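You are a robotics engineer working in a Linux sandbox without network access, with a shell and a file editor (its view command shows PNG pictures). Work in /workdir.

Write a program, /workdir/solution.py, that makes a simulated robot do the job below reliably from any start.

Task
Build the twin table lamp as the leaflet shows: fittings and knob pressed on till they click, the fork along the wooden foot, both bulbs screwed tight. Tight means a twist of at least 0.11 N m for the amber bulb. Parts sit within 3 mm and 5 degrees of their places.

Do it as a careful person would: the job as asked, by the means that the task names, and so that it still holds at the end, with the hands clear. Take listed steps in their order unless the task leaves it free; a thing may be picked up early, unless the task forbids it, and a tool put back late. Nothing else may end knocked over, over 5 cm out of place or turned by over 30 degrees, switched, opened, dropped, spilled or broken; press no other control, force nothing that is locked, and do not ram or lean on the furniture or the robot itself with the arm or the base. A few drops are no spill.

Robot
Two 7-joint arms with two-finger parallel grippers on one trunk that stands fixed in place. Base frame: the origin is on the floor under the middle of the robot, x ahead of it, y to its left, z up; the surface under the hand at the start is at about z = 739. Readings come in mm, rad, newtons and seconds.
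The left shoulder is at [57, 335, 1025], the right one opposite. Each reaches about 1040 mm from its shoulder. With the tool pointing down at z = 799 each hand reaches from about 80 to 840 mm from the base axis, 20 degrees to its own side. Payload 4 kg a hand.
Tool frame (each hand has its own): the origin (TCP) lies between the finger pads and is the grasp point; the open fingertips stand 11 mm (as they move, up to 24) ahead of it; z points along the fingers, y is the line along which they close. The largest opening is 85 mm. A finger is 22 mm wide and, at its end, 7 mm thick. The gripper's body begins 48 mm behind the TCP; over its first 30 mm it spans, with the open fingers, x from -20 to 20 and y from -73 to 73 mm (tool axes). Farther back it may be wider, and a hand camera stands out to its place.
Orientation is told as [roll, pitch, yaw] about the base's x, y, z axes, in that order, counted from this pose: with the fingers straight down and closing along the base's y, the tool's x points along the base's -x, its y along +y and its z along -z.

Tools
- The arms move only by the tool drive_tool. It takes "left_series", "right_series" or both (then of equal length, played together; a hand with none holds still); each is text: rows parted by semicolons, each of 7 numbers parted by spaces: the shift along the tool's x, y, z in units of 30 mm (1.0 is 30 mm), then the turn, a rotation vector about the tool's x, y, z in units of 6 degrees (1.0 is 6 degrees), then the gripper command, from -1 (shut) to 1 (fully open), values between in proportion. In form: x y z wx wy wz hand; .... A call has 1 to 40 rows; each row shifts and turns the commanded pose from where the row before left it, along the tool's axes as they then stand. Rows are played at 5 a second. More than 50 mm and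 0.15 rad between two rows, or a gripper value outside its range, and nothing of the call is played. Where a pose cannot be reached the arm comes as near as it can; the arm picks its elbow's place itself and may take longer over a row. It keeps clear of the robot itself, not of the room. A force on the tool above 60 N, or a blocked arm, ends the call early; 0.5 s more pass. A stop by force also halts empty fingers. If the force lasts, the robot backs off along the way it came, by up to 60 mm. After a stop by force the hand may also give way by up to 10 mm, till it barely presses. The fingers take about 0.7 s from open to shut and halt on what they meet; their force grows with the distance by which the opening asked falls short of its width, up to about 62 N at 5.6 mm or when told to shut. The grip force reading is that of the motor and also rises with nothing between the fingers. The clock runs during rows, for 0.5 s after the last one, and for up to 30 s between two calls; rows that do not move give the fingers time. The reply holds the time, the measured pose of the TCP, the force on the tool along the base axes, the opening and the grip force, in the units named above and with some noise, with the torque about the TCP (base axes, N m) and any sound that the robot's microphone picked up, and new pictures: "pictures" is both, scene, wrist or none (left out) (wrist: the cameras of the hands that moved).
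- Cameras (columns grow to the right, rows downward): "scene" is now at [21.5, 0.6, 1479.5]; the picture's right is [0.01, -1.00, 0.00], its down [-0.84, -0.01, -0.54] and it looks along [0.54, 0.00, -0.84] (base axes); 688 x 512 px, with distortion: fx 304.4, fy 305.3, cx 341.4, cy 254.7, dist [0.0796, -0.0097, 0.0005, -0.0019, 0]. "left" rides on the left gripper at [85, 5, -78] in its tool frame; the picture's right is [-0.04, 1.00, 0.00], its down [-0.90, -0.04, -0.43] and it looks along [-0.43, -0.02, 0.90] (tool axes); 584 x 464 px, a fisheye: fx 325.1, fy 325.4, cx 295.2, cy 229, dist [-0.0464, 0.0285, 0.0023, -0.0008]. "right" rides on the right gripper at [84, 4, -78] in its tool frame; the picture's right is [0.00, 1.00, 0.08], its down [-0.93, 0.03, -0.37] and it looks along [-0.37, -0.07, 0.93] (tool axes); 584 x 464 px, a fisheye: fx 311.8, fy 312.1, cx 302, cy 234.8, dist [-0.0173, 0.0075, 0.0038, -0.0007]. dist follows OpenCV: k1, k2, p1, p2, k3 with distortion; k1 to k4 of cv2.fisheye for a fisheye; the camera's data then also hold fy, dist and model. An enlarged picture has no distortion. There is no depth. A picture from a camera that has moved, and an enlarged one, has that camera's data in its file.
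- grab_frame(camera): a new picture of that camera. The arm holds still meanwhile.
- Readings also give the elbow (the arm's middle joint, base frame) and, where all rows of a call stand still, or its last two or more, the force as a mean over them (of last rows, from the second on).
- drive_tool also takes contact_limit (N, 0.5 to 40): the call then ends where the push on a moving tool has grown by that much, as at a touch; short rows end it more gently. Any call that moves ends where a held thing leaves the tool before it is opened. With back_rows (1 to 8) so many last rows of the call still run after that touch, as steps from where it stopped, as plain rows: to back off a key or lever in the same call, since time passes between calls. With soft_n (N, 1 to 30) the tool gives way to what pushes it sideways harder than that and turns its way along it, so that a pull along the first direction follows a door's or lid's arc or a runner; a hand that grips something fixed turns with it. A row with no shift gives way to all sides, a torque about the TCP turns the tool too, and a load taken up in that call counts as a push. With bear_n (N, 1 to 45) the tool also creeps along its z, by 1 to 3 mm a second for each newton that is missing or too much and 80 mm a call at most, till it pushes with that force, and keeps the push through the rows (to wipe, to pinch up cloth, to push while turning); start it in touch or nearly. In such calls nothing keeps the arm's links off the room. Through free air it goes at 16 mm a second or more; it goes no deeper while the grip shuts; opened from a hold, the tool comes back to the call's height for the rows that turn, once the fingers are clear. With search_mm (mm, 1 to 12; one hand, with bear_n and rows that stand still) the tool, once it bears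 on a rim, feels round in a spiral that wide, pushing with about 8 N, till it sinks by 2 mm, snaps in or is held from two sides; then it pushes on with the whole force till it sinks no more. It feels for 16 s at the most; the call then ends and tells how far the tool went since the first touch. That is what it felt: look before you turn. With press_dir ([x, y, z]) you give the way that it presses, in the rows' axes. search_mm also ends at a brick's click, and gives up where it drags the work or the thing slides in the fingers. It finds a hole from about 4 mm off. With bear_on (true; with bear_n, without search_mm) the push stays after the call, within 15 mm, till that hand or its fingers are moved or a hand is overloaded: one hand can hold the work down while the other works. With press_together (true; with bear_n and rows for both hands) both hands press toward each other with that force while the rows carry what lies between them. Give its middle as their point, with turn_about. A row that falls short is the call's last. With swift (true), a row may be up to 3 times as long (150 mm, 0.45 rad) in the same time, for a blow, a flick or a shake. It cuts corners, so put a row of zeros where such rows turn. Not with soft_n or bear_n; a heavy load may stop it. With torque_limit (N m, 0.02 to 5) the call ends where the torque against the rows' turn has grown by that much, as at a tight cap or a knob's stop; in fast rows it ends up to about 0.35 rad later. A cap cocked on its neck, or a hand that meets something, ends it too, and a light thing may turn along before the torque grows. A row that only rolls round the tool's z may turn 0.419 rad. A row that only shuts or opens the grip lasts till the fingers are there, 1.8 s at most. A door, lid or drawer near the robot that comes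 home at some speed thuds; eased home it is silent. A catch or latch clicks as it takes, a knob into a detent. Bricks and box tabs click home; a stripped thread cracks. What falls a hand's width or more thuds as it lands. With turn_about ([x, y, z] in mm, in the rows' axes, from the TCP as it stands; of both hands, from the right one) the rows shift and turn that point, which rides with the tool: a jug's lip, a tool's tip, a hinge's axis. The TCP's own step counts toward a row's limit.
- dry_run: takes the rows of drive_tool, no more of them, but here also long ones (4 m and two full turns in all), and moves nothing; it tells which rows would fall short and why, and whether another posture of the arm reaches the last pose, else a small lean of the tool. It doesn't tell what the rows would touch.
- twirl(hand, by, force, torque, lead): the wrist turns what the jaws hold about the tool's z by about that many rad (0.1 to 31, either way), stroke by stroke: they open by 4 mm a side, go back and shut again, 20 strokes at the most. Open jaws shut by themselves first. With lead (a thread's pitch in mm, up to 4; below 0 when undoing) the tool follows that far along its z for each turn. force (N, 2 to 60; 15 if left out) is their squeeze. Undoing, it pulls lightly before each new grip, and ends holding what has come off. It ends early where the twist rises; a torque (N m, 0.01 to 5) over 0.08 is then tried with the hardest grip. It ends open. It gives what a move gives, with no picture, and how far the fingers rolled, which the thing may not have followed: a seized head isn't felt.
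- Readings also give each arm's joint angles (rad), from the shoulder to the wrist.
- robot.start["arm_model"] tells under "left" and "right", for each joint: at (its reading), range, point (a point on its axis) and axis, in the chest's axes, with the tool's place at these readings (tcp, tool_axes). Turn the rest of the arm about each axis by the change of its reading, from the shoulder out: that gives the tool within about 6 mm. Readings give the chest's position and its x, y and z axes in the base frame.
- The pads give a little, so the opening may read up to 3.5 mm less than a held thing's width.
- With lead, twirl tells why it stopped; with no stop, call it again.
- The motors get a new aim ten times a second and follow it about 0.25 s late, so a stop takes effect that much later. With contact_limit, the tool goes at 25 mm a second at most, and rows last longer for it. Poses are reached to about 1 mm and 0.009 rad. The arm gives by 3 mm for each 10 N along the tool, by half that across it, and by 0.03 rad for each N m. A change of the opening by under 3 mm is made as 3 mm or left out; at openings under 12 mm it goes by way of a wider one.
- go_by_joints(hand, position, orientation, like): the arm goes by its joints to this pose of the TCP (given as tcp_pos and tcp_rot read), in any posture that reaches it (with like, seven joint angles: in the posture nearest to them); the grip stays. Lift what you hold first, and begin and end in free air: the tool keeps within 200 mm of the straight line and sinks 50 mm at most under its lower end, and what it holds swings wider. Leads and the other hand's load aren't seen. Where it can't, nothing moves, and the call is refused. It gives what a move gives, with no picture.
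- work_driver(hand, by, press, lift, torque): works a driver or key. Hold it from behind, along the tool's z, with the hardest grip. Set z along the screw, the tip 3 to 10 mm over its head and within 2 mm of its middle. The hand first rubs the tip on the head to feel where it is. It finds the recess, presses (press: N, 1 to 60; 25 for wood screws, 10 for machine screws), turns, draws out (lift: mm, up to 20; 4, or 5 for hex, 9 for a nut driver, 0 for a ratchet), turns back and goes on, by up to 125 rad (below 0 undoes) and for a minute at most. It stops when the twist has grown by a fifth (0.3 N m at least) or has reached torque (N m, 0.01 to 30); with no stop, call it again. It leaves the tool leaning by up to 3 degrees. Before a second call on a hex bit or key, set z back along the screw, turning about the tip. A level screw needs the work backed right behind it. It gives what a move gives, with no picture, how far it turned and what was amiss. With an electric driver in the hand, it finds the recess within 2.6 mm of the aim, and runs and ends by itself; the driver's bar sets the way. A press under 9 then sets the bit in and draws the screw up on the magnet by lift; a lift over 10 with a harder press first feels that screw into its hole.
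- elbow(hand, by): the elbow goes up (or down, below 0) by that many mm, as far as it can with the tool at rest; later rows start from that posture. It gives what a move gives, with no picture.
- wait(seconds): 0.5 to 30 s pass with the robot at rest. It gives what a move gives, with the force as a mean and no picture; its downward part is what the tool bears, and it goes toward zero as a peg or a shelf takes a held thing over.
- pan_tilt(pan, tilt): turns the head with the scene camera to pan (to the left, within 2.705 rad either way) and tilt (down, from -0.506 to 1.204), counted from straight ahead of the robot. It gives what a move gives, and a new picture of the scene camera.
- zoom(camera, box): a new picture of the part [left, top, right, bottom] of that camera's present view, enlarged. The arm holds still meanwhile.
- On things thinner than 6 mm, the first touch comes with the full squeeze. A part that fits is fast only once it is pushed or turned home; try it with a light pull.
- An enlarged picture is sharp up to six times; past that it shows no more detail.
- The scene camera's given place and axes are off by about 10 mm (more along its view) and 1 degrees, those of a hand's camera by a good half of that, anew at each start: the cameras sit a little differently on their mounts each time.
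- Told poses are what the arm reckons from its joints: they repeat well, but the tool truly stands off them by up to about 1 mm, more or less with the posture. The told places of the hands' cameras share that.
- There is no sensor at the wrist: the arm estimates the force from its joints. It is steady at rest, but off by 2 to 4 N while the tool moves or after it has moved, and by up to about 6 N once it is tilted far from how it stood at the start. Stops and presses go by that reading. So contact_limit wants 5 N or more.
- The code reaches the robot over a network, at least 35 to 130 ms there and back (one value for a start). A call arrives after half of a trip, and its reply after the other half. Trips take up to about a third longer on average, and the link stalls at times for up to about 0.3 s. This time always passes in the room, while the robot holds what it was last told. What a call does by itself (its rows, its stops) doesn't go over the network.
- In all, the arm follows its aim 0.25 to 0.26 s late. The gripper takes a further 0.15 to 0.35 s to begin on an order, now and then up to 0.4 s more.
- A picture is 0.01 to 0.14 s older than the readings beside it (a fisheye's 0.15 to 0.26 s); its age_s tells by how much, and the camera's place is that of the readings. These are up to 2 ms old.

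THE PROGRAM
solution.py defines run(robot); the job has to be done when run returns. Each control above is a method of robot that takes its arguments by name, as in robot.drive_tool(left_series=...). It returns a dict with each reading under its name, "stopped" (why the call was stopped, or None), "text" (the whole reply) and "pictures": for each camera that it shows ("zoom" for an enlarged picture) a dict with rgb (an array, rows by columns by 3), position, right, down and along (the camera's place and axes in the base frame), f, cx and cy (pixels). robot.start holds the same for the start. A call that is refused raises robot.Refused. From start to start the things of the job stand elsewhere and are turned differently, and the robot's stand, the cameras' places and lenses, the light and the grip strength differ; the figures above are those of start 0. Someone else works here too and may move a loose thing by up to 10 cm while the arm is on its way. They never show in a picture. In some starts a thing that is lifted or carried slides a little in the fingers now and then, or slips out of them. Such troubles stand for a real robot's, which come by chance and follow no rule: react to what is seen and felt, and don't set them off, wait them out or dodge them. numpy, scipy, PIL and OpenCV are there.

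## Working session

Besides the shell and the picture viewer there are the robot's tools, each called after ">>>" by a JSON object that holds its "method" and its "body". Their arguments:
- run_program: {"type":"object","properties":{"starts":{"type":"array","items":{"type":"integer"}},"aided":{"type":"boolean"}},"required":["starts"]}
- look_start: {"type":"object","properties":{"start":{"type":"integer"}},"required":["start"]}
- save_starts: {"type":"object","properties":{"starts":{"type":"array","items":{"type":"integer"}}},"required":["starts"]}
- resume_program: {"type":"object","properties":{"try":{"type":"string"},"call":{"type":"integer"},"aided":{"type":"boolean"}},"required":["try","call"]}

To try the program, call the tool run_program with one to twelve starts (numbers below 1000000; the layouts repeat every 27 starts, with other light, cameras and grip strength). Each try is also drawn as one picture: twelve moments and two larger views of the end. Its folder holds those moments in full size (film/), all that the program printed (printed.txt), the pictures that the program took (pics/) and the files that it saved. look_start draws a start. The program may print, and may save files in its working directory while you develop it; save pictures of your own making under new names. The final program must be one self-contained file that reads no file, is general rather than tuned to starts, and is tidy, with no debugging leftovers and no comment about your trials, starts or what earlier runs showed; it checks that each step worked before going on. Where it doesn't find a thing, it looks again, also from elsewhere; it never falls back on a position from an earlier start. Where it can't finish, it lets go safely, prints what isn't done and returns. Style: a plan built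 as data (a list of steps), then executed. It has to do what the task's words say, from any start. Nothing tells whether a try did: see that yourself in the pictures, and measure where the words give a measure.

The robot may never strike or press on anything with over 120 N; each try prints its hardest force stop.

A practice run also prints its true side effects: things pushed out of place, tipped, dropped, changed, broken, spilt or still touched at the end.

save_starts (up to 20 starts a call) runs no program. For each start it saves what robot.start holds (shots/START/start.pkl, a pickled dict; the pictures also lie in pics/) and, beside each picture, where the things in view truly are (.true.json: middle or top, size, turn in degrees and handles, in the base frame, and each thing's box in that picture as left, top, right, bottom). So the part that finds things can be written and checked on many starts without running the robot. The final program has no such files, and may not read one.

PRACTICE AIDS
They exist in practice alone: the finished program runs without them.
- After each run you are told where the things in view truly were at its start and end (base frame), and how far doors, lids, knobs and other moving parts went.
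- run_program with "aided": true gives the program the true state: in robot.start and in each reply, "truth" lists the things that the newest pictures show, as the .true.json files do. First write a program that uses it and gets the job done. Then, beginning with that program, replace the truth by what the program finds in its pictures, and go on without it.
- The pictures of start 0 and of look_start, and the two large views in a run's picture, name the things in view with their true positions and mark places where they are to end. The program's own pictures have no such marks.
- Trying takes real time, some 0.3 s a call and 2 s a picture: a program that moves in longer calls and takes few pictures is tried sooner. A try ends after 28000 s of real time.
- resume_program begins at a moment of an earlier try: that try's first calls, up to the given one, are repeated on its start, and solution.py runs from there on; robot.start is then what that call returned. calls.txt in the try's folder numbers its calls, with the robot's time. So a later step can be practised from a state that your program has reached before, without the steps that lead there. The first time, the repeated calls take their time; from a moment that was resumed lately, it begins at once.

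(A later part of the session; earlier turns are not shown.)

```bash
cd /workdir && wc -l src/*.py && cat src/00_head.py src/05_plan.py src/80_builder.py
```

```text
   19 src/00_head.py
   31 src/05_plan.py
   81 src/10_geometry.py
  202 src/20_solids.py
   58 src/25_parts.py
  128 src/30_view.py
  125 src/40_fit.py
  102 src/45_search.py
   67 src/47_calibrate.py
   50 src/50_hand.py
  229 src/60_robot.py
  204 src/65_bench.py
  216 src/70_planner.py
  515 src/80_builder.py
 2027 total
"""Builds the twin table lamp: knob, stem, fork, cap, two holders, two bulbs, two shades.

Lengths are in mm, angles in rad, forces in N. Poses are 4 x 4 matrices in the base frame.
"""
import contextlib
import copy
import itertools
import re
from dataclasses import dataclass
from functools import cached_property, lru_cache

import cv2
import numpy as np
from numpy.linalg import inv as inverse
from scipy import ndimage
from scipy.optimize import least_squares
from scipy.spatial import ConvexHull
from scipy.spatial.transform import Rotation

# ---------------------------------------------------------------- the plan

@dataclass(frozen=True)
class Step:
    action: str         # the method of Builder that does the step
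    name: str           # the part's name in the lamp; its last word is the part's kind
    onto: str = ""      # the part that takes it
    seat: tuple = ()    # where its bottom ends, in that part's frame
    depth: float = 0.0  # how far it goes down from the mouth of its seat

    @property
    def kind(self):
        return self.name.split()[-1]


PLAN = [
    Step("press_on", "knob", "foot", (58, -28, 35.3), 11.7),
    Step("press_on", "stem", "foot", (0, 12, 37), 20),
    Step("press_on", "fork", "stem", (0, 0, 60), 20),
    Step("straighten", "fork"),
    Step("press_on", "cap", "fork", (0, 0, 50), 11),
    Step("press_on", "first holder", "fork", (62, 0, 54.3), 13.7),
    Step("press_on", "second holder", "fork", (-62, 0, 54.3), 13.7),
    Step("screw_in", "first bulb", "first holder", (0, 0, 32), 16),
    Step("screw_in", "second bulb", "second holder", (0, 0, 32), 16),
    Step("set_on", "first shade", "first holder", (0, 0, 17), 73),
    Step("set_on", "second shade", "second holder", (0, 0, 17), 73),
    Step("straighten", "fork"),
]


# ---------------------------------------------------------------- doing the steps

TABLE_GUESS = 739.0
STATIONS = [(440, 320, 0.1), (570, 330, 0.4), (720, 320, 0.45), (720, 80, 0.45), (570, 90, 0.4), (410, 80, 0.3)]
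CIRCUIT = [(2.4, 0, 0), (1.2, 0.1, 0.45), (1.2, 0.1, -0.4), (0, 0.45, 0), (-1.2, 0.1, 0.4), (-1.2, 0.1, -0.45),
           (-2.4, 0.15, 0)]
ATTEMPTS = 6
NECK = 28.0              # the height on a bulb down to which the turning fingers reach
THREAD = (11.0, 21.0)    # a bulb is home after a turn that lies between these
SNUG, TIGHT = 0.06, 0.3  # twists in N m; the job asks for 0.11, and the arm feels them only roughly


class LampMoved(Trouble):
    """The lamp has been seen at a new place."""


class Builder:
    """Looks, takes the parts and fits them."""

    def __init__(self, robot):
        self.rig = Rig(robot)
        self.bench = self.planner = None
        self.tight = False  # whether the present bulb has been tightened

    # ---- moving and looking

    def travel(self, arm, pose):
        """Takes an arm to the pose through free air, with the other one parked unless it holds the lamp."""
        for other in self.rig.arms:
            if other is not arm and not other.hold:
                self.park(other)
        self.move(arm, pose)

    def park(self, arm):
        if length(arm.position - arm.parking[:3, 3]) > 15:
            self.move(arm, arm.parking)
            arm.untwist()

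    def move(self, arm, pose):
        waypoints = self.planner.route(arm, arm.pose, pose, arm.hold) if self.planner else [pose]
        if not waypoints:
            raise Trouble(f"the {arm.hand} arm has no clear way")
        if not self.planner or not self.planner.is_near_lamp(arm, pose):
            return arm.go(*waypoints, step=30 if arm.hold else 45)
        arm.go(arm.pose, *waypoints[:-1], step=30 if arm.hold else 45)
        for stage in arm.line(arm.pose, pose, 70, 0.5):
            self.watch_lamp()
            if arm.feel(stage, limit=12, step=5):
                raise Trouble(f"the {arm.hand} hand met something on its way")

    def watch_lamp(self):
        """Sees by the head's camera whether someone has moved the lamp."""
        foot = self.bench.lamp["foot"]
        pose, merit = self.bench.spot_foot(self.rig.look(foot.middle, foot.shape.radius + STRAY))
        if merit > CREDIBLE and length((pose - foot.pose)[:3, 3]) > 6:
            self.bench.move(self.bench.lamp.values(), pose @ inverse(foot.pose))
            raise LampMoved("the lamp has been moved")

    def tour(self, arm, poses):
        """Wide pictures from as many of the poses as the arm can get to."""
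        arm.asked_gap, views = WIDEST, []
        for pose in poses:
            if np.isfinite(arm.strain(pose)) and (not self.planner or self.planner.is_roomy(arm, pose)):
                self.travel(arm, pose)
                views.append(arm.look_wide())
        return views

    def look_over_table(self, outward):
        return [view for arm in self.rig.arms for view in self.tour(arm, [
            tool_pose([x, arm.side * (y + outward), TABLE_GUESS + 300], arm.side * np.pi, (0, -lean))
            for x, y, lean in STATIONS])]

    def look_round(self, arm, point, distance):
        """Pictures of a point from all sides: the circuit lists the hand's roll and its outward and sideways lean."""
        bearing = heading(point - arm.shoulder)
        out, sideways = ring(bearing + np.array([0, np.pi / 2]))
        turns = [tool_pose([0, 0, 0], bearing + np.pi + roll, out * aside - sideways * ahead) for roll, ahead, aside in CIRCUIT]
        poses = [shift(point - apply(turned @ arm.mount, Z * distance)) @ turned for turned in turns]
        return self.tour(arm, [arm.raised(pose, max(pose[2, 3], TABLE_GUESS + 155)) for pose in poses])

    def get_bearings(self, outward):
        """Finds the foot, calibrates both hand cameras on it, and takes stock."""
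        views, shape = self.look_over_table(outward), SHAPES["foot"].scaled(0.97)
        learn_table_colour(views, TABLE_GUESS)
        rough, merit = rough_foot(shape, Volume(views, TABLE_GUESS))
        if merit < CREDIBLE:
            raise Trouble("the foot is not to be seen")
        for arm in self.rig.arms[::-1]:
            views += self.look_round(arm, apply(rough, shape.middle), 260)
            arm.go(arm.raised(arm.pose, TABLE_GUESS + 260))
        found = calibrate(shape, rough, views)
        if found is None:
            raise Trouble("the pictures of the foot disagree")
        bench = Bench(found[0], 0.97 * found[1])
        bench.update(Volume(views, bench.table), PLAN[0])
        self.calibrate_head(bench)
        self.bench, self.planner = bench, Planner(self.rig, bench)

    def calibrate_head(self, bench):
        """Makes the head's camera see the foot where the hands' cameras see it."""
        self.clear_hands()
        foot = bench.lamp["foot"]
        view = self.rig.look(foot.middle, foot.shape.radius + STRAY)
        learn_table_colour([view], bench.table)
        seen, merit = apparent_pose(foot.shape, bench.spot_foot(view)[0], view)
        if merit < CREDIBLE:
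            raise Trouble("the head does not see the foot")
        view.lens.fix = inverse(view.told) @ foot.pose @ inverse(seen) @ view.pose

    def take_stock(self, step, outward):
        views = self.look_over_table(outward)
        for arm in self.rig.arms[::-1]:
            views += self.look_round(arm, np.array([560, arm.side * (100 + outward), self.bench.table]), 380)
        self.bench.update(Volume(views, self.bench.table), step)

    def sight(self, arm, part, guess):
        """A part's pose, measured from near by."""
        view = arm.look(apply(guess, part.shape.middle), part.shape.radius + 12)
        pose, merit = part.locate(guess, [view], self.bench.things(part), 1.5 if part.kind == "fork" else 0.3)
        if merit < CREDIBLE:
            raise Trouble(f"the {part.kind} is not where it was")
        return pose

    def sight_load(self, arm):
        """Measures how the part sits in the fingers; returns how far that is from what was thought."""
        hold, tool = arm.hold, arm.pose
        shape, thought = hold.part.shape, tool @ hold.held
        view = arm.look(apply(thought, shape.middle), shape.radius + 10)
        plane = [unit(np.cross(apply(thought, shape.middle) - view.eye, tool[:3, 1])), 0.2 * tool[:3, 1]]
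        moves = freedom(1.5, 1, 1.5, 0.01, 0.04, 0.03 * (hold.part.kind == "fork"), axes=tool)
        pose, merit = locate(shape, [thought], [view], moves, span=4, plane=plane)
        if merit < 0.55:
            pinch = apply(tool, Z * (fingertip(hold.width) - PAD_DEPTH))
            guesses = [shift(-Z * sunk) @ turn(tool[:3, 1] * by, pinch) @ thought
                       for sunk in (0, 4, 8) for by in spaced(-0.4, 0.4, 0.08)]
            pose, merit = best_of([(pose, merit), locate(shape, guesses, [view], 2 * moves, span=8, plane=plane)])
        if merit < CREDIBLE:
            raise Trouble(f"the {hold.part.kind} does not show in the fingers as it should")
        hold.held = inverse(tool) @ pose
        return length(pose[:3, 3] - thought[:3, 3])

    def sight_seat(self, arm, step, views):
        """Adds a picture of the step's seat to the views; returns the seat's pose by all of them."""
        owner = self.bench.lamp[step.onto]
        views.append(arm.look(self.mouth(step), 40))
        if arm.hold:
            views[-1].screens.append((arm.hold.part.shape, arm.pose @ arm.hold.held))
        swivel = 0.06 * (owner.kind == "fork")
        pose, merit = locate(owner.shape, swivelled(owner.shape, owner.pose, Z, sorted({-swivel, 0, swivel}, key=abs)), views,
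                             freedom(4, 4, 0.7, 0, 0, swivel / 2), self.bench.things(owner, *self.bench.loose), span=8)
        if merit < CREDIBLE:
            self.watch_lamp()
            raise Trouble(f"the {step.onto} is not where it was")
        return self.bench.seat(step, pose)

    def sight_lamp(self):
        """Measures from above how foot and fork stand."""
        middle = self.bench.lamp["fork"].middle
        arm = min(self.rig.arms, key=lambda arm: abs(length(arm.shoulder - middle) - 580))
        bearing = heading(middle - arm.shoulder)
        turned = tool_pose([0, 0, 0], bearing + np.pi, -0.4 * ring(np.array(bearing + np.pi / 2)))
        arm.asked_gap = WIDEST
        self.travel(arm, arm.raised(shift(middle - apply(turned @ arm.mount, Z * 290)) @ turned, middle[2] + 185))
        if not self.bench.follow_lamp([arm.look(middle, 170)]):
            raise Trouble("the lamp is not where it was")

    def mouth(self, step):
        return self.bench.seat(step)[:3, 3] + Z * min(step.depth, 15)

    # ---- taking and putting down

    def take(self, way):
        """Closes the fingers on a part."""
        arm, hold, part = way.arm, way.hold, way.hold.part
        arm.asked_gap = hold.opening
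        self.planner.missed.append(way.pick)
        self.travel(arm, hover(arm, way.pick))
        pose = self.sight(arm, part, way.pick @ hold.held)
        arm.go(backed(hold.tool(pose), LIFT))
        pose = self.sight(arm, part, pose)
        if arm.feel(hold.tool(pose)):
            raise Trouble(f"the fingers met something on their way to the {part.kind}")
        arm.settle(hold.tool(pose))
        hold.held = inverse(arm.pose) @ pose
        arm.open_to(0)
        if abs(arm.gap - hold.width) > 4:
            arm.open_to(hold.opening)
            raise Trouble(f"the fingers did not close on the {part.kind}")
        arm.hold = hold
        self.planner.missed.pop()

    def take_up(self, way):
        self.take(way)
        way.arm.go(shift(Z * LIFT) @ way.arm.pose, step=10)
        self.sight_load(way.arm)

    def let_go(self, arm):
        arm.open_to(arm.hold.opening)
        self.back_off(arm)

    @staticmethod
    def back_off(arm):
        arm.go(backed(arm.pose, LIFT), hover(arm, arm.pose), step=15)

    def placing(self, arm, goals, lift, most_lean):
        """The tool's best pose for putting what it holds at one of the goals, or None."""
        for way in self.planner.placings(Way(0, arm, arm.hold, arm.pose), goals, lift, most_lean)[:10]:
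            route = self.planner.route(arm, arm.pose, shift(Z * lift) @ way.place, arm.hold)
            if route and arm.can_follow([*route, way.place]):
                return way.place
        return None

    def put_down(self, arm):
        """Puts the held part on a free spot of the table, as near to upright as it goes."""
        part = arm.hold.part
        for tilt in table_tilts(part.kind):
            tool = self.placing(arm, self.bench.resting_poses(part, tilt), LIFT, 1.25)
            if tool is not None:
                goal = tool @ arm.hold.held
                self.travel(arm, shift(Z * LIFT) @ tool)
                arm.feel(shift(-Z * 2) @ tool, limit=5)
                part.pose = goal
                return self.let_go(arm)
        raise Trouble(f"there is no place to put the {part.kind} down")

    def shift_lamp(self, crowded=()):
        """Takes the lamp by its middle, as low as can be, to where the hands have more room and reach."""
        self.clear_hands()
        by = self.bench.better_stand(crowded)
        ways = [way for part in self.bench.lamp.values() if part.kind in ("foot", "stem", "fork", "cap")
                for way in self.planner.picks(part, leans=np.arange(-70, 71, 10))]
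        way = self.planner.first_feasible(sorted(ways, key=lambda way: way.cost + way.pick[2, 3] / 8))
        if by is None or not way:
            raise Trouble("the lamp stands badly and cannot be moved")
        self.take(way)
        arm, start, lift = way.arm, way.arm.pose, 5 if way.hold.part.kind == "foot" else 1.5
        for offset in (Z * lift, Z * lift + by, by):
            if arm.feel(shift(offset) @ start, limit=25):
                break
        self.bench.move(self.bench.lamp.values(), shift((arm.position - start[:3, 3]) * [1, 1, 0]))
        self.let_go(arm)
        if self.bench.crown:
            self.sight_lamp()

    def seated_poses(self, step, seat):
        """The poses that the part may have in its seat."""
        if step.kind == "fork":
            return [shift(seat[:3, 3]) @ turn(Z * (heading(self.bench.lamp["foot"].pose[:3, 0]) + yaw)) for yaw in (0, np.pi)]
        return [shift(seat[:3, 3]) @ turn(Z * yaw) for yaw in ROUND]

    def entry(self, step):
        """The goals of a step, the height from which the part comes down, and how far the tool may lean."""
        return (self.seated_poses(step, self.bench.seat(step)), step.depth * self.bench.scale + 10,
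                1.25 if step.kind == "bulb" else 0.6)

    def fetch(self, step):
        """Takes up a part so that it can go into its seat; one that lies badly is put down better first."""
        for bearable in (14, np.inf, np.inf, np.inf):
            parts = [part for part in self.bench.loose if part.kind == step.kind]
            if not parts:
                raise Trouble(f"no {step.kind} is to be seen")
            self.clear_hands()
            picks = {part: self.planner.picks(part) for part in parts}
            direct = self.planner.transfer(by_cost(sum(picks.values(), [])), *self.entry(step))
            detours = (self.planner.transfer(picks[part], self.bench.resting_poses(part, tilt), LIFT, 1.2)
                       for tilt in table_tilts(step.kind) for part in parts if not direct or direct.cost > bearable)
            detour = next((way for way in detours if way and (not direct or way.cost < direct.cost - 10)), None)
            if detour:
                self.take_up(detour)
                self.put_down(detour.arm)
            elif direct:
                self.take_up(direct)
                return direct.arm
            else:
                self.shift_lamp(parts)
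        raise Trouble(f"no hand can take the {step.kind} to its seat")

    # ---- fitting

    def line_up(self, arm, step):
        """Brings the held part right over the mouth of its seat; returns the seat's measured pose."""
        goals, lift, most_lean = self.entry(step)
        tool = self.placing(arm, goals, lift, most_lean + 0.15)
        if tool is None:
            raise Trouble(f"the {step.kind} cannot get to its seat as it is held")
        self.travel(arm, self.planner.vantage(arm, shift(Z * lift) @ tool, self.mouth(step)))
        self.sight_load(arm)
        views = []
        seat = self.sight_seat(arm, step, views)
        for _ in range(3):
            arm.go(self.over_seat(arm, step, seat, lift), step=20)
            if self.sight_load(arm) < 1.5:
                break
        seat = self.sight_seat(arm, step, views)
        arm.go(self.over_seat(arm, step, seat, lift - 6))
        arm.settle(self.over_seat(arm, step, seat, lift - 6))
        return seat

    def over_seat(self, arm, step, seat, height):
        """The nearest pose of the tool at which the held part stands upright over the seat."""
        now = arm.pose @ arm.hold.held
        goal = shift(seat[:3, 3] - now[:3, 3]) @ turn(swing(now[:3, 2], Z), now[:3, 3]) @ now
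        if step.kind == "fork":
            goal = max(self.seated_poses(step, seat), key=lambda pose: pose[:3, 0] @ now[:3, 0])
        return shift(Z * height) @ arm.hold.tool(goal)

    @staticmethod
    def left_to_go(arm, seat):
        return (arm.pose @ arm.hold.held)[2, 3] - seat[2, 3]

    def enter(self, arm, step, within):
        """Leads the held part into its seat till it is within so many mm of home; returns the seat's pose."""
        for _ in range(4):
            try:
                seat = self.line_up(arm, step)
                touched = arm.feel(shift(-Z * (self.left_to_go(arm, seat) + 8)) @ arm.pose, limit=6)
                if not self.rig.clicked:
                    self.watch_lamp()
                for force, options in ((20 if step.action == "press_on" else 9, {}), (9, {"search_mm": 3})):
                    if within < self.left_to_go(arm, seat) < 25:
                        arm.bear(force, **options)
                        arm.bear(1)
                if self.rig.clicked or touched and self.left_to_go(arm, seat) < within:
                    return seat
            except LampMoved as moved:
                print(f"{step.name}: {moved}")
            arm.feel(shift(Z * max(step.depth + 10 - self.left_to_go(arm, self.bench.seat(step)), 0)) @ arm.pose, limit=25)
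        raise Trouble(f"the {step.kind} does not go into its seat")

    def leave_in_seat(self, arm, step, seat):
        """Lets the part go and sees that it stays; returns the pose in which it is seen."""
        part = self.bench.lamp[step.name] = arm.hold.part
        self.bench.loose = [other for other in self.bench.loose if other is not part]
        part.pose = shift(Z * max(self.left_to_go(arm, seat), 0)) @ seat
        self.let_go(arm)
        pose, merit = self.bench.in_seat(step, seat, [arm.look(part.middle, part.shape.radius + 12)])
        if merit < CREDIBLE:
            raise Trouble(f"the {step.name} does not show in its seat")
        part.pose[:3, :3] = pose[:3, :3]
        return pose

    def press(self, arm, forces):
        """Pushes down harder and harder till there is a click, then eases off."""
        for force in forces:
            if not self.rig.clicked:
                arm.bear(force)
        arm.bear(1)

    def press_on(self, step):
        """Presses a part into its seat till it clicks: as it is held, and if need be with the shut fingertips."""
        if step.name not in self.bench.lamp:
            arm, self.rig.clicked = self.fetch(step), False
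            seat = self.enter(arm, step, step.depth * self.bench.scale - 3)
            self.press(arm, (14, 22))
            self.leave_in_seat(arm, step, seat)
        if not self.rig.clicked:
            self.press_with_fingertips(step)
        self.bench.lamp[step.name].pose[2, 3] = self.bench.seat(step)[2, 3]

    def press_with_fingertips(self, step):
        part, home = self.bench.lamp[step.name], self.bench.seat(step)[2, 3]
        self.clear_hands()
        way = self.planner.first_feasible(self.planner.from_above(part, part.shape.top, 0, (0, 0.15, 0.3)))
        if not way:
            raise Trouble(f"no hand can press on the {step.name}")
        if not self.come_down(way, part, gap=0, beyond=10 + part.pose[2, 3] - home):
            raise Trouble(f"the fingers did not meet the {step.name}")
        self.press(way.arm, (25, 35, 45, 54))
        proud = (way.arm.pose @ way.hold.held)[2, 3] - home
        self.back_off(way.arm)
        if not self.rig.clicked and abs(proud) > 2 + PAD_HALF_WIDTH * angle(way.pick[:3, 2], -Z):
            raise Trouble(f"the {step.name} has not clicked home")

    def come_down(self, way, guide, gap, beyond=0):
        """Lowers a hand on to the lamp, aiming by the guide; tells whether it touched something."""
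        arm, way.arm.asked_gap = way.arm, gap
        self.travel(arm, hover(arm, way.pick))
        tool = shift((self.sight(arm, guide, guide.pose) - guide.pose)[:3, 3]) @ way.pick
        arm.go(shift(Z * 30) @ tool)
        arm.settle(shift(Z * 30) @ tool)
        touched = arm.feel(shift(-Z * beyond) @ tool)
        self.watch_lamp()
        return touched

    def set_on(self, step):
        """Sets a shade over its bulb; it is down on the holder's brim if its top is right over the holder."""
        def is_askew(pose, seat):
            return length((apply(pose, 2 * self.bench.shapes[step.kind].middle) - seat[:3, 3])[:2]) > 4

        if step.name in self.bench.lamp and is_askew(self.bench.lamp[step.name].pose, self.bench.seat(step)):
            self.bench.loose.append(self.bench.lamp.pop(step.name))
        if step.name not in self.bench.lamp:
            arm = self.fetch(step)
            seat = self.enter(arm, step, 6)
            if is_askew(self.leave_in_seat(arm, step, seat), seat):
                raise Trouble(f"the {step.name} does not sit on its holder")

    def screw_in(self, step):
        """Stands a bulb in its socket and turns it tight, while the other hand keeps the holder from turning along."""
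        if step.name not in self.bench.lamp:
            self.ways_to_turn(step)
            arm = self.fetch(step)
            self.leave_in_seat(arm, step, self.enter(arm, step, 11 * self.bench.scale))
        if not self.tight:
            self.turn_bulb(step, *self.ways_to_turn(step))
        self.clear_hands()
        self.sight_lamp()
        if not self.tight:
            raise Trouble(f"the {step.name} does not get tight")

    def turn_bulb(self, step, steadying, turning):
        arm, bulb = turning.arm, turning.hold.part
        self.take(steadying)
        if self.come_down(turning, self.bench.lamp[step.onto], turning.hold.opening):
            raise Trouble(f"the fingers met something on their way to the {step.name}")
        self.tight = self.run_down(arm) and self.tighten(arm)
        bulb.pose = self.bench.seat(step)
        arm.open_to(turning.hold.opening)
        self.back_off(arm)
        arm.unwind()

    def ways_to_turn(self, step):
        """How one hand can steady the holder from the side, camera down, and the other can turn the bulb from above."""
        for _ in range(4):
            self.clear_hands()
            bulb = self.bench.lamp.get(step.name) or Part(step.kind, self.bench.shapes[step.kind], self.bench.seat(step))
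            turns = self.planner.from_above(bulb, NECK * self.bench.scale, 40)
            pinches = [way for way in self.planner.picks(self.bench.lamp[step.onto], [BRIM], (-70, 70)) if way.pick[2, 0] < 0]
            pairs = [(self.planner.first_feasible([way for way in pinches if way.arm is arm]),
                      self.planner.first_feasible([way for way in turns if way.arm is not arm])) for arm in self.rig.arms]
            if any(map(all, pairs)):
                return min(filter(all, pairs), key=lambda pair: pair[0].cost + pair[1].cost)
            self.shift_lamp()
        raise Trouble(f"the two hands cannot get at the {step.name}")

    @staticmethod
    def run_down(arm):
        """Turns a bulb gently and tells whether it got home; one that jams on the way is cocked, and is undone."""
        rolled = 0.0
        for torque in (SNUG, SNUG, 2 * SNUG, 3 * SNUG):
            rolled += arm.twirl(THREAD[1] - rolled, 10, torque)[0]
            if rolled > THREAD[0]:
                return True
        arm.twirl(-THREAD[1], 25, 2 * TIGHT)
        return False

    @staticmethod
    def tighten(arm):
        """Twists a snug bulb till it gives no more; tells whether it came to that."""
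        twists = (arm.twirl(1.5, 25, TIGHT) for _ in range(8))
        return any(resisted and rolled < 0.08 for rolled, resisted in twists)

    def straighten(self, step):
        """Sees whether the fork lies along the foot; if not, turns it, pressing down so that the foot stays."""
        foot, fork = self.bench.lamp["foot"], self.bench.lamp[step.name]
        for allowed in np.radians([1.8, 1.8, 2.5, 3]):
            self.sight_lamp()
            twist = wrap(heading(fork.pose[:3, 0]) - heading(foot.pose[:3, 0]), np.pi)
            if abs(twist) < allowed:
                return
            self.clear_hands()
            handles = [part for part in self.bench.crown if part.kind == "shade"] or [fork]
            way = self.planner.first_feasible(by_cost(sum(map(self.planner.picks, handles), [])))
            if not way:
                break
            self.take(way)
            way.arm.bear(24, turn(Z * -(twist + 0.015 * np.sign(twist)), fork.pose[:3, 3]))
            way.arm.bear(1)
            self.let_go(way.arm)
        raise Trouble("the fork does not lie along the foot")

    # ---- the whole job

    def clear_hands(self):
        """Puts down whatever is held and takes both hands out of the way."""
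        for arm in sorted(self.rig.arms, key=lambda arm: (bool(arm.hold), arm.position[2])):
            if arm.hold and arm.hold.part in self.bench.lamp.values():
                self.let_go(arm)
            elif arm.hold:
                self.put_down(arm)
            elif self.planner and not self.planner.is_roomy(arm, arm.pose):
                self.back_off(arm)
            self.park(arm)

    def carry_out(self, step):
        """Does a step; after trouble it clears the hands, looks over the table anew and tries again."""
        self.rig.clicked = self.tight = False
        for attempt in range(ATTEMPTS):
            outward = (0, 0, 200, -60)[attempt % 4]
            try:
                if self.bench and attempt:
                    with contextlib.suppress(LampMoved):
                        self.watch_lamp()
                self.clear_hands()
                if not self.bench:
                    self.get_bearings(outward)
                elif attempt:
                    self.take_stock(step, outward)
                getattr(self, step.action)(step)
                return True
            except Trouble as trouble:
                print(f"{step.name}: {trouble}")
        return False


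def run(robot):
    builder = Builder(robot)
    for arm in builder.rig.arms:
        arm.unwind()
    undone = list(itertools.dropwhile(builder.carry_out, PLAN))
    try:
        builder.clear_hands()
    except Trouble as trouble:
        print(f"The hands are not clear: {trouble}")
    print("Not done: " + ", ".join(f"{step.action} {step.name}" for step in undone) if undone else "The lamp is built.")
```

```bash
cd /workdir && cat src/70_planner.py src/60_robot.py
```

```text
# ---------------------------------------------------------------- choosing grips and ways

@dataclass(frozen=True)
class Grip:
    """A zone on a part's axis where the fingers can pinch it."""
    width: float
    floor: float          # the fingertips reach down to this height on the part
    heights: tuple        # the pinch point lies between these
    skew: float = 0.1     # how far the closing line may point along the axis
    across: bool = False  # the fingers must close along the part's y
    spare: float = 12.0   # how much wider than the part the fingers open
    aside: float = 0.0    # how far the zone stands off the part's axis, along its y
    cost: float = 0.0


GRIPS = {
    "foot": [Grip(27.5, 39, (47, 52), aside=12)],
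    "knob": [Grip(28, 4.5, (9, 16))],
    "stem": [Grip(19.8, 56, (60, 75)), Grip(19.8, 22, (33, 38), cost=3)],
    "fork": [Grip(27.5, 24, (30, 44), across=True), Grip(20, 50.5, (57, 62), cost=2.5), Grip(27.5, 0, (7, 7), cost=3)],
    "cap": [Grip(27, 4, (8, 15))],
    "holder": [Grip(28, 28, (36, 45)), Grip(20, 0, (1, 1), cost=3)],
    "bulb": [Grip(36, 40, (40, 40), skew=0.5), Grip(36, 40, (40, 40), skew=0.72, spare=8, cost=6)],
    "shade": [Grip(56, 48, (50, 66))],
}
BRIM = Grip(56, 0, (15, 15), spare=18)  # where a holder is steadied, well below the hand that turns its bulb
PAD_DEPTH, PAD_HALF_WIDTH = 8.5, 11.0  # the pinch point lies this far from a pad's end and from its sides
LIFT, HOVER = 32.0, 62.0


@dataclass(eq=False)
class Hold:
    part: Part
    held: np.ndarray  # the part's pose in the tool frame
    width: float
    spare: float = 12.0

    @property
    def opening(self):
        return round(self.width + self.spare)

    def tool(self, pose):
        """The tool's pose that puts the part at this pose."""
        return pose @ inverse(self.held)


@dataclass
class Way:
    """How an arm takes a part up, and where it can then put it."""
    cost: float
    arm: Arm
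    hold: Hold
    pick: np.ndarray
    place: np.ndarray = None


def by_cost(ways):
    return sorted((way for way in ways if np.isfinite(way.cost)), key=lambda way: way.cost)


def backed(tool, by):
    return tool @ shift(-Z * by)


def hover(arm, tool):
    """The pose from which the tool comes in, and to which it goes back."""
    return arm.raised(backed(tool, HOVER), backed(tool, HOVER)[2, 3])


class Planner:
    """Weighs poses and paths against the arms' reach and the things on the table."""

    def __init__(self, rig, bench):
        self.rig, self.bench = rig, bench
        self.missed = []  # tool poses at which taking hold went wrong

    def clearances(self, arm, cloud, poses, without):
        """How near points that ride on the tool come to the table, the clutter, the other hand and each part."""
        points = np.vstack([apply(pose, cloud) for pose in poses])
        gaps = [points[:, 2].min() - self.bench.table, self.bench.clutter_distance(points).min()]
        hands = [(PALM, other.pose) for other in self.rig.arms if other is not arm]
        for shape, pose in hands + self.bench.things(without):
            near = points[length(points - apply(pose, shape.middle)) < shape.radius + 30]
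            gaps.append(shape.distance(apply(inverse(pose), near)).min() if len(near) else 30)
        return np.array(gaps)

    def cost(self, arm, hold, tool, lift):
        """How bad it is to close or open the fingers at this pose, with the part going straight up or down by lift."""
        poses = [tool, backed(tool, LIFT), shift(Z * lift) @ tool, hover(arm, tool)]
        strain = max(arm.strain(pose) for pose in poses)
        if np.isinf(strain):
            return strain
        table, *gaps = self.clearances(arm, hand_points(hold.opening), poses, hold.part)
        if min(table, *gaps) < 0:
            return np.inf
        misses = sum(length((tool - pose)[:3, 3]) < 20 and abs(tool - pose)[:3, :3].max() < 0.3 for pose in self.missed)
        return strain + 5 * misses + sum((max(0, 15 - gap) / 10) ** 2 + 2 * max(0, 4 - gap) for gap in gaps)

    def holds(self, part, grips, leans):
        """All ways in which fingers that close level can pinch the part, as (cost, hold, tool pose)."""
        scale, axis, ground = self.bench.scale, part.pose[:3, 2], part.shape.lowest(part.pose)
        for grip, yaw, lean in itertools.product(grips, ROUND, np.radians(leans)):
            closing = ring(np.array(heading(part.pose[:3, 0]) + yaw))
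            if abs(closing @ axis) > grip.skew or grip.across and abs(closing @ part.pose[:3, 1]) < 0.99:
                continue
            ahead = apply(turn(closing * lean), -Z)
            side = np.cross(closing, ahead)
            height = grip.floor * scale - PAD_DEPTH * (ahead @ axis) + PAD_HALF_WIDTH * abs(side @ axis)
            pinch = apply(part.pose, Y * grip.aside * scale + Z * np.clip(height, *np.multiply(grip.heights, scale)))
            pinch[2] = max(pinch[2], ground + 3 + PAD_DEPTH * np.cos(lean) + PAD_HALF_WIDTH * abs(np.sin(lean)))
            tool = backed(frame(side, closing, ahead, pinch), fingertip(grip.width * scale) - PAD_DEPTH)
            pose = part.pose if part.has_heading else part.pose @ turn(Z * yaw * np.sign(axis[2]))
            yield grip.cost + abs(lean) + 2 * lean ** 2 + 3 * abs(closing @ axis), \
                Hold(part, inverse(tool) @ pose, grip.width * scale, grip.spare), tool

    def picks(self, part, grips=(), leans=np.arange(-60, 61, 7.5)):
        """Ways of taking hold of the part, best first; the leans of the tool are in degrees."""
        ways = []
        for cost, hold, tool in self.holds(part, grips or GRIPS[part.kind], leans):
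            if part.shape.distance(apply(inverse(hold.held), hand_points(hold.opening))).min() > 0.8:
                ways += [Way(cost + self.cost(arm, hold, tool, LIFT), arm, hold, tool) for arm in self.rig.arms]
        return by_cost(ways)

    def from_above(self, part, height, width, leans=(0,)):
        """Ways of bringing the fingertips down to a height on the part's axis, best first."""
        ways = []
        for arm, yaw, lean in itertools.product(self.rig.arms, ROUND, leans):
            tool = tool_pose(part.pose[:3, 3] + Z * height, yaw, lean * np.cross(unit(part.middle - arm.shoulder), Z))
            tool = backed(tool, fingertip(width))
            hold = Hold(part, inverse(tool) @ part.pose, width)
            ways.append(Way(10 * lean + self.cost(arm, hold, tool, 0), arm, hold, tool))
        return by_cost(ways)

    def first_feasible(self, ways):
        """The first of the ways whose pick the robot can get to, or None."""
        for way in ways[:30]:
            there = self.route(way.arm, way.arm.pose, hover(way.arm, way.pick), None)
            if there and way.arm.can_follow([*there, way.pick]):
                return way
        return None

    def placings(self, way, goals, lift, most_lean):
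        """The way, carried on to each of the part's goal poses that suits it, best first."""
        arm, hold, ways = way.arm, way.hold, []
        end_on = max(0, 0.9 - angle(apply(inverse(hold.held), arm.mount[:3, 3]) - hold.part.shape.middle, Z))
        for tool in map(hold.tool, goals):
            lean = angle(tool[:3, 2], -Z)
            if lean < most_lean:
                cost = 2 * lean + 2 * lean ** 2 + end_on * (10 if hold.part.kind == "bulb" else 1)
                ways.append(Way(way.cost + cost + self.cost(arm, hold, tool, lift), arm, hold, way.pick, tool))
        return by_cost(ways)

    def transfer(self, picks, goals, lift, most_lean):
        """The best way from one of the picks to one of the goals that the robot can follow, or None."""
        ways = []
        for pick in picks:
            if len(ways) > 8 and pick.cost > ways[8].cost:
                break
            ways = by_cost(ways + self.placings(pick, goals, lift, most_lean)[:2])
        for way in ways[:20]:
            arm, lifted, above = way.arm, shift(Z * LIFT) @ way.pick, shift(Z * lift) @ way.place
            there = self.route(arm, arm.pose, hover(arm, way.pick), None)
            onward = there and self.route(arm, lifted, above, way.hold)
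            if onward and arm.can_follow([*there, way.pick, lifted, *onward, way.place]):
                return way
        return None

    def cloud(self, hold):
        """Points on the hand and on what it holds."""
        if hold is None:
            return hand_points(WIDEST)
        return np.vstack([hand_points(round(hold.width)), apply(hold.held, hold.part.shape.skin(5)[0])])

    def is_roomy(self, arm, pose):
        return self.clearances(arm, self.cloud(None), [pose], None).min() > 25

    def is_near_lamp(self, arm, pose):
        """Whether the lamp, if it is moved, can be in the way of the hand at this pose."""
        points, foot = apply(pose, self.cloud(arm.hold)), self.bench.lamp["foot"]
        low = points[points[:, 2] < self.bench.lamp_points[:, 2].max() + 10]
        return bool((length((low - foot.middle)[:, :2]) < foot.shape.radius + STRAY).any())

    def route(self, arm, start, end, hold):
        """Waypoints from start to end, over the loose things and if possible over the lamp; None if there are none."""
        cloud, load = self.cloud(hold), hold and hold.part
        at_ends = self.clearances(arm, cloud, [start, end], load)
        floors = self.bench.table + np.arange(115, 330, 35)
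        over_lamp = max(self.bench.lamp_points[:, 2].max() + 26, floors[0])
        for (margin, choosy), floor in itertools.product(((20, True), (6, False)), (over_lamp, *floors)):
            rises = [(pose, floor - apply(pose, cloud)[:, 2].min()) for pose in (start, end)]
            corners = [arm.raised(pose, pose[2, 3] + rise) for pose, rise in rises if rise > 5]
            poses = arm.path([start, *corners, end], 15, 0.12)
            if choosy and np.isinf(sum(map(arm.strain, corners))) or not all(map(arm.reaches, poses[2:])):
                continue
            if (self.clearances(arm, cloud, poses, load) > np.minimum(at_ends - 3, margin)).all():
                return [*corners, end]
        return None

    def vantage(self, arm, above, mouth):
        """A pose near the given one from which the camera sees the mouth of a seat past the held part."""
        hold, rim = arm.hold, mouth + 14 * ring(ROUND)
        options = []
        for share, rise in itertools.product((0.25, 0.5, 0.75, 1), (0, 20, 50, 90)):
            pose = shift(share * (mouth - (above @ arm.mount)[:3, 3]) * [1, 1, 0]) @ above
            pose = arm.raised(pose, pose[2, 3] + rise)
            camera = pose @ arm.mount
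            ray, back = mouth - camera[:3, 3], inverse(pose @ hold.held)
            line = arm.line(above, pose, 10, 1)
            if (np.isfinite(arm.strain(pose)) and angle(ray, camera[:3, 2]) < 0.5 and length(ray) > 100
                    and self.clearances(arm, self.cloud(hold), line, hold.part).min() > 6):
                hidden = hold.part.shape.hides(apply(back, rim), apply(back, camera[:3, 3])).mean()
                options.append((pose, -2 * hidden - angle(ray, -Z) - abs(rise - 20) / 200))
        ranked = (pose for pose, _ in sorted(options, key=lambda option: -option[1]))
        return next((pose for pose in ranked if self.route(arm, arm.pose, pose, hold)), above)


# ---------------------------------------------------------------- the robot

DOWN = np.diag([-1.0, 1.0, -1.0, 1.0])


class Trouble(Exception):
    """A step did not go as it should."""


def tool_pose(position, yaw, lean=(0, 0)):
    return shift(position) @ turn([lean[0], lean[1], 0]) @ turn(Z * yaw) @ DOWN


def zoom_box(picture, rays):
    """The box, in a camera's plain picture, that holds the rays (given in the camera's axes)."""
    matrix = np.array([[picture["f"], 0, picture["cx"]], [0, picture.get("fy", picture["f"]), picture["cy"]], [0, 0, 1]])
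    project = cv2.fisheye.projectPoints if picture.get("model") == "fisheye" else cv2.projectPoints
    bending = np.array(picture.get("dist", np.zeros(4)), float)
    pixels = project(np.array(rays, float)[:, None], np.zeros(3), np.zeros(3), matrix, bending)[0][:, 0]
    size = np.array(picture["rgb"].shape[1::-1])
    low = np.clip(pixels.min(0), 0, size - 40)
    return [round(float(v)) for v in (*low, *np.clip(pixels.max(0), low + 40, size))]


def cone(point, radius):
    """Four rays that graze a ball about the point, which is given in a camera's axes."""
    return [point + sign * radius * unit(np.cross(point, axis)) for axis in (X, Y) for sign in (-1, 1)]


class Arm:
    """One arm with its gripper and its camera."""

    def __init__(self, rig, hand):
        self.rig, self.hand, self.side = rig, hand, 1 if hand == "left" else -1
        start = rig.robot.start
        model = start["arm_model"][hand]
        shoulder, elbow, wrist = np.array(model["point"])[[1, 3, 5]]
        self.shoulder = np.array(start["chest position"]) + shoulder @ np.array(start["chest axes"])
        self.upper, self.fore, self.last = length(elbow - shoulder), length(wrist - elbow), length(model["tcp"] - wrist)
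        self.lens, self.plain = Lens(), start["pictures"][hand]
        self.told_mount = inverse(self.pose) @ told_pose(self.plain)
        self.reach = self.upper + self.fore - 8
        self.parking = tool_pose([470, self.side * 560, 1020], self.side * np.pi)
        self.asked_gap, self.hold = WIDEST, None

    def reading(self, name):
        return np.array(self.rig.readings[f"{self.hand}_{name}"], float)

    @property
    def pose(self):
        axes = Rotation.from_euler("xyz", self.reading("tcp_rot")).as_matrix()
        return frame(*axes.T, self.reading("tcp_pos")) @ DOWN

    @property
    def position(self):
        return self.reading("tcp_pos")

    @property
    def gap(self):
        return float(self.reading("finger_gap"))

    @property
    def mount(self):
        """The camera's true pose in the tool frame."""
        return self.told_mount @ self.lens.fix

    def wrist(self, pose):
        return pose[:3, 3] - self.last * pose[:3, 2]

    def easy_yaw(self, pose):
        """The yaw at which the last joint is in the middle of its range."""
        return heading(self.wrist(pose) - self.shoulder) + self.side * np.pi

    def coordinates(self, pose):
        """Position, yaw and lean of a pose, with the yaw on the branch that the last joint can take."""
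        lean, middle = swing(-Z, pose[:3, 2]), self.easy_yaw(pose)
        return np.array([*pose[:3, 3], middle + wrap(heading(-(turn(-lean) @ pose)[:3, 0]) - middle), *lean[:2]])

    def reaches(self, pose):
        """Whether the wrist is in reach and clear of the trunk and the other arm."""
        wrist = self.wrist(pose)
        return 290 < length(wrist - self.shoulder) < self.reach and wrist[0] > 220 and self.side * wrist[1] > -230

    def strain(self, pose):
        """How awkward a pose is: 0 if it is easy, infinite if the joints cannot take it."""
        if not self.reaches(pose):
            return np.inf
        span = self.wrist(pose) - self.shoulder
        far, out = length(span), unit(span)
        along = (self.upper ** 2 - self.fore ** 2 + far ** 2) / (2 * far)
        elbow = out * along + unit(Z - out * out[2]) * np.sqrt(self.upper ** 2 - along ** 2)
        forearm = unit(span - elbow)
        inward = np.cross(forearm, pose[:3, 2]) @ unit(np.cross(Z, out))
        roll = abs(self.coordinates(pose)[3] - self.easy_yaw(pose))
        if roll > 2.6 or angle(forearm, pose[:3, 2]) > 1.95 or elbow[:2] @ unit(span[:2]) < 25:
            return np.inf
        return max(0, far - self.reach + 50) / 25 + max(0, roll - 1.8) + 0.1 * roll + 4 * max(0, 0.4 - inward)

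    def raised(self, pose, height):
        """The pose at another height, drawn toward the shoulder as far as the arm's length demands."""
        pose = shift(Z * (height - pose[2, 3])) @ pose
        span = self.wrist(pose) - self.shoulder
        excess = length(span[:2]) - np.sqrt(max((self.reach - 12) ** 2 - span[2] ** 2, 0))
        return shift(-unit(span * [1, 1, 0]) * max(excess, 0)) @ pose

    def line(self, start, end, step, swivel, eased=False):
        """Poses from start (left out) to end, at most step and swivel apart."""
        a, b = self.coordinates(start), self.coordinates(end)
        if length(rotation_vector(inverse(start) @ end)) < 0.1:
            b[3] = a[3] + wrap(b[3] - a[3])
        span = max(length((b - a)[:3]) / step, (abs(b - a)[3] + length((b - a)[4:])) / swivel, 1e-3)
        count = int(np.ceil(span)) + (2 if eased and span > 0.3 else 0)
        pace = np.minimum(np.minimum(np.arange(1, count + 1), np.arange(count, 0, -1)), 3 if eased else 1)
        return [tool_pose(c[:3], c[3], c[4:]) for c in a + np.outer(np.cumsum(pace) / pace.sum(), b - a)]

    def path(self, waypoints, step, swivel, eased=False):
        return [pose for a, b in zip(waypoints, waypoints[1:]) for pose in self.line(a, b, step, swivel, eased)]

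    def series(self, poses):
        """The rows that take the tool from where it is through the poses."""
        steps = [inverse(a) @ b for a, b in zip([self.pose, *poses], poses)]
        grip = np.clip(2 * self.asked_gap / WIDEST - 1, -1, 1)
        rows = [[*step[:3, 3] / 30, *np.degrees(rotation_vector(step)) / 6, grip] for step in steps]
        return {f"{self.hand}_series": "; ".join(" ".join(f"{v:.5f}" for v in row) for row in rows)}

    def can_follow(self, waypoints):
        try:
            reply = self.rig.call("dry_run", **self.series(self.path([self.pose, *waypoints], 300, 0.7)))
        except Trouble:
            return False
        return "fall short" not in reply["text"]

    def drive(self, poses, **options):
        reply = self.rig.call("drive_tool", **self.series(poses), **options)
        if self.hold and ("left the tool" in (reply["stopped"] or "") or self.gap < self.hold.width / 2):
            kind, self.hold = self.hold.part.kind, None
            raise Trouble(f"the {kind} slipped out of the fingers")
        return reply

    def go(self, *waypoints, step=40):
        """Moves through free air, in straight lines through the waypoints."""
        poses = self.path([self.pose, *waypoints], step, 0.125, True) + [waypoints[-1]]
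        for chunk in np.array_split(np.array(poses), (len(poses) + 39) // 40):
            stopped = self.drive(list(chunk))["stopped"]
            off = inverse(self.pose) @ chunk[-1]
            if stopped or length(off[:3, 3]) > 9 or length(rotation_vector(off)) > 0.024:
                raise Trouble(f"the {self.hand} arm stopped short: {stopped or 'out of reach'}")

    def feel(self, pose, limit=8, step=3):
        """Moves slowly to the pose; tells whether a touch ended the move."""
        return bool(self.drive(self.line(self.pose, pose, step, 0.03, True)[:40], contact_limit=limit)["stopped"])

    def bear(self, force, motion=None, **options):
        """Pushes straight down, and keeps that up through the motion; past 45 N the arm's springiness adds the rest."""
        poses = [self.pose] * 6
        if motion is not None:
            poses += [self.pose] * 4 + self.line(self.pose, motion @ self.pose, 2, 0.03, True)[:30]
        self.drive(poses, bear_n=min(force, 45), press_dir=(-self.pose[2, :3]).tolist(), **options)
        if force > 45 and not self.rig.clicked:
            self.drive([shift(-Z * depth) @ self.pose for depth in spaced(0, 0.35 * (force - 45), 0.7)])

    def settle(self, pose):
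        """Takes out what a move has left over."""
        for _ in range(2):
            off = pose[:3, 3] - self.position
            if length(off) > 1.0:
                self.go(shift(off - 0.3 * unit(off)) @ self.pose)

    def unwind(self):
        """Rolls the last joint away from the end of its range."""
        joint = self.reading("joint angles")[6]
        by = self.side * (np.clip(joint, -1.8, 1.8) - joint)
        if abs(by) > 0.05:
            self.drive([self.pose @ turn(Z * roll) for roll in spaced(0, by, 0.14)[1:]])

    def untwist(self):
        """Goes back to the elbow-up posture if the shoulder or the wrist has flipped over."""
        joints = self.reading("joint angles")
        if max(abs(joints[[0, 2, 4]])) > 1.5 or min(joints[[1, 5]]) < 0:
            self.rig.call("go_by_joints", hand=self.hand, position=self.position.tolist(),
                          orientation=self.reading("tcp_rot").tolist(), like=[-0.5 * self.side, 0.4, 0, 1.4, 0, 1.3, 0])

    def twirl(self, by, squeeze, torque):
        """Turns the bulb between the fingers; returns how far they rolled and whether the torque was reached."""
        reply = self.rig.call("twirl", hand=self.hand, by=by, force=squeeze, torque=torque, lead=2.8 if by > 0 else -2.8)
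        return reply["fingers rolled"], "twist" in (reply["stopped"] or "")

    def open_to(self, gap):
        self.asked_gap, self.hold = min(gap, WIDEST), None
        self.drive([self.pose] * 3)

    def look(self, point, radius):
        """An enlarged picture of a ball about the point."""
        return self.picture(cone(apply(inverse(self.pose @ self.mount), point), radius))

    def look_wide(self):
        return self.picture(cone(Z - 0.05 * Y, 0.878))

    def picture(self, rays):
        reply = self.rig.call("zoom", camera=self.hand, box=zoom_box(self.plain, rays))
        fingers = [(finger_shape(round(arm.gap)), arm.pose) for arm in self.rig.arms if arm is self or arm.hold]
        return View(reply["pictures"]["zoom"], self.lens, fingers)


class Rig:
    """The robot, with its newest readings and whether it has heard a part click home."""

    def __init__(self, robot):
        self.robot, self.readings = robot, dict(robot.start)
        self.clicked = False
        self.arms = [Arm(self, "left"), Arm(self, "right")]
        self.lens, self.plain = Lens(), self.call("pan_tilt", pan=0, tilt=0.95)["pictures"]["scene"]

    def look(self, point, radius):
        """An enlarged picture of a ball about the point, by the head's camera."""
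        box = zoom_box(self.plain, cone(apply(inverse(told_pose(self.plain)), point), radius))
        hands = [(shape, arm.pose) for arm in self.arms for shape in (PALM, finger_shape(round(arm.gap)))]
        return View(self.call("zoom", camera="scene", box=box)["pictures"]["zoom"], self.lens, hands)

    def call(self, name, **arguments):
        try:
            reply = getattr(self.robot, name)(**arguments)
        except self.robot.Refused as refusal:
            raise Trouble(f"{name} was refused: {refusal}") from refusal
        self.readings.update(reply)
        self.clicked |= bool(re.search(r"heard:.*snap", reply["text"]))
        return reply
```

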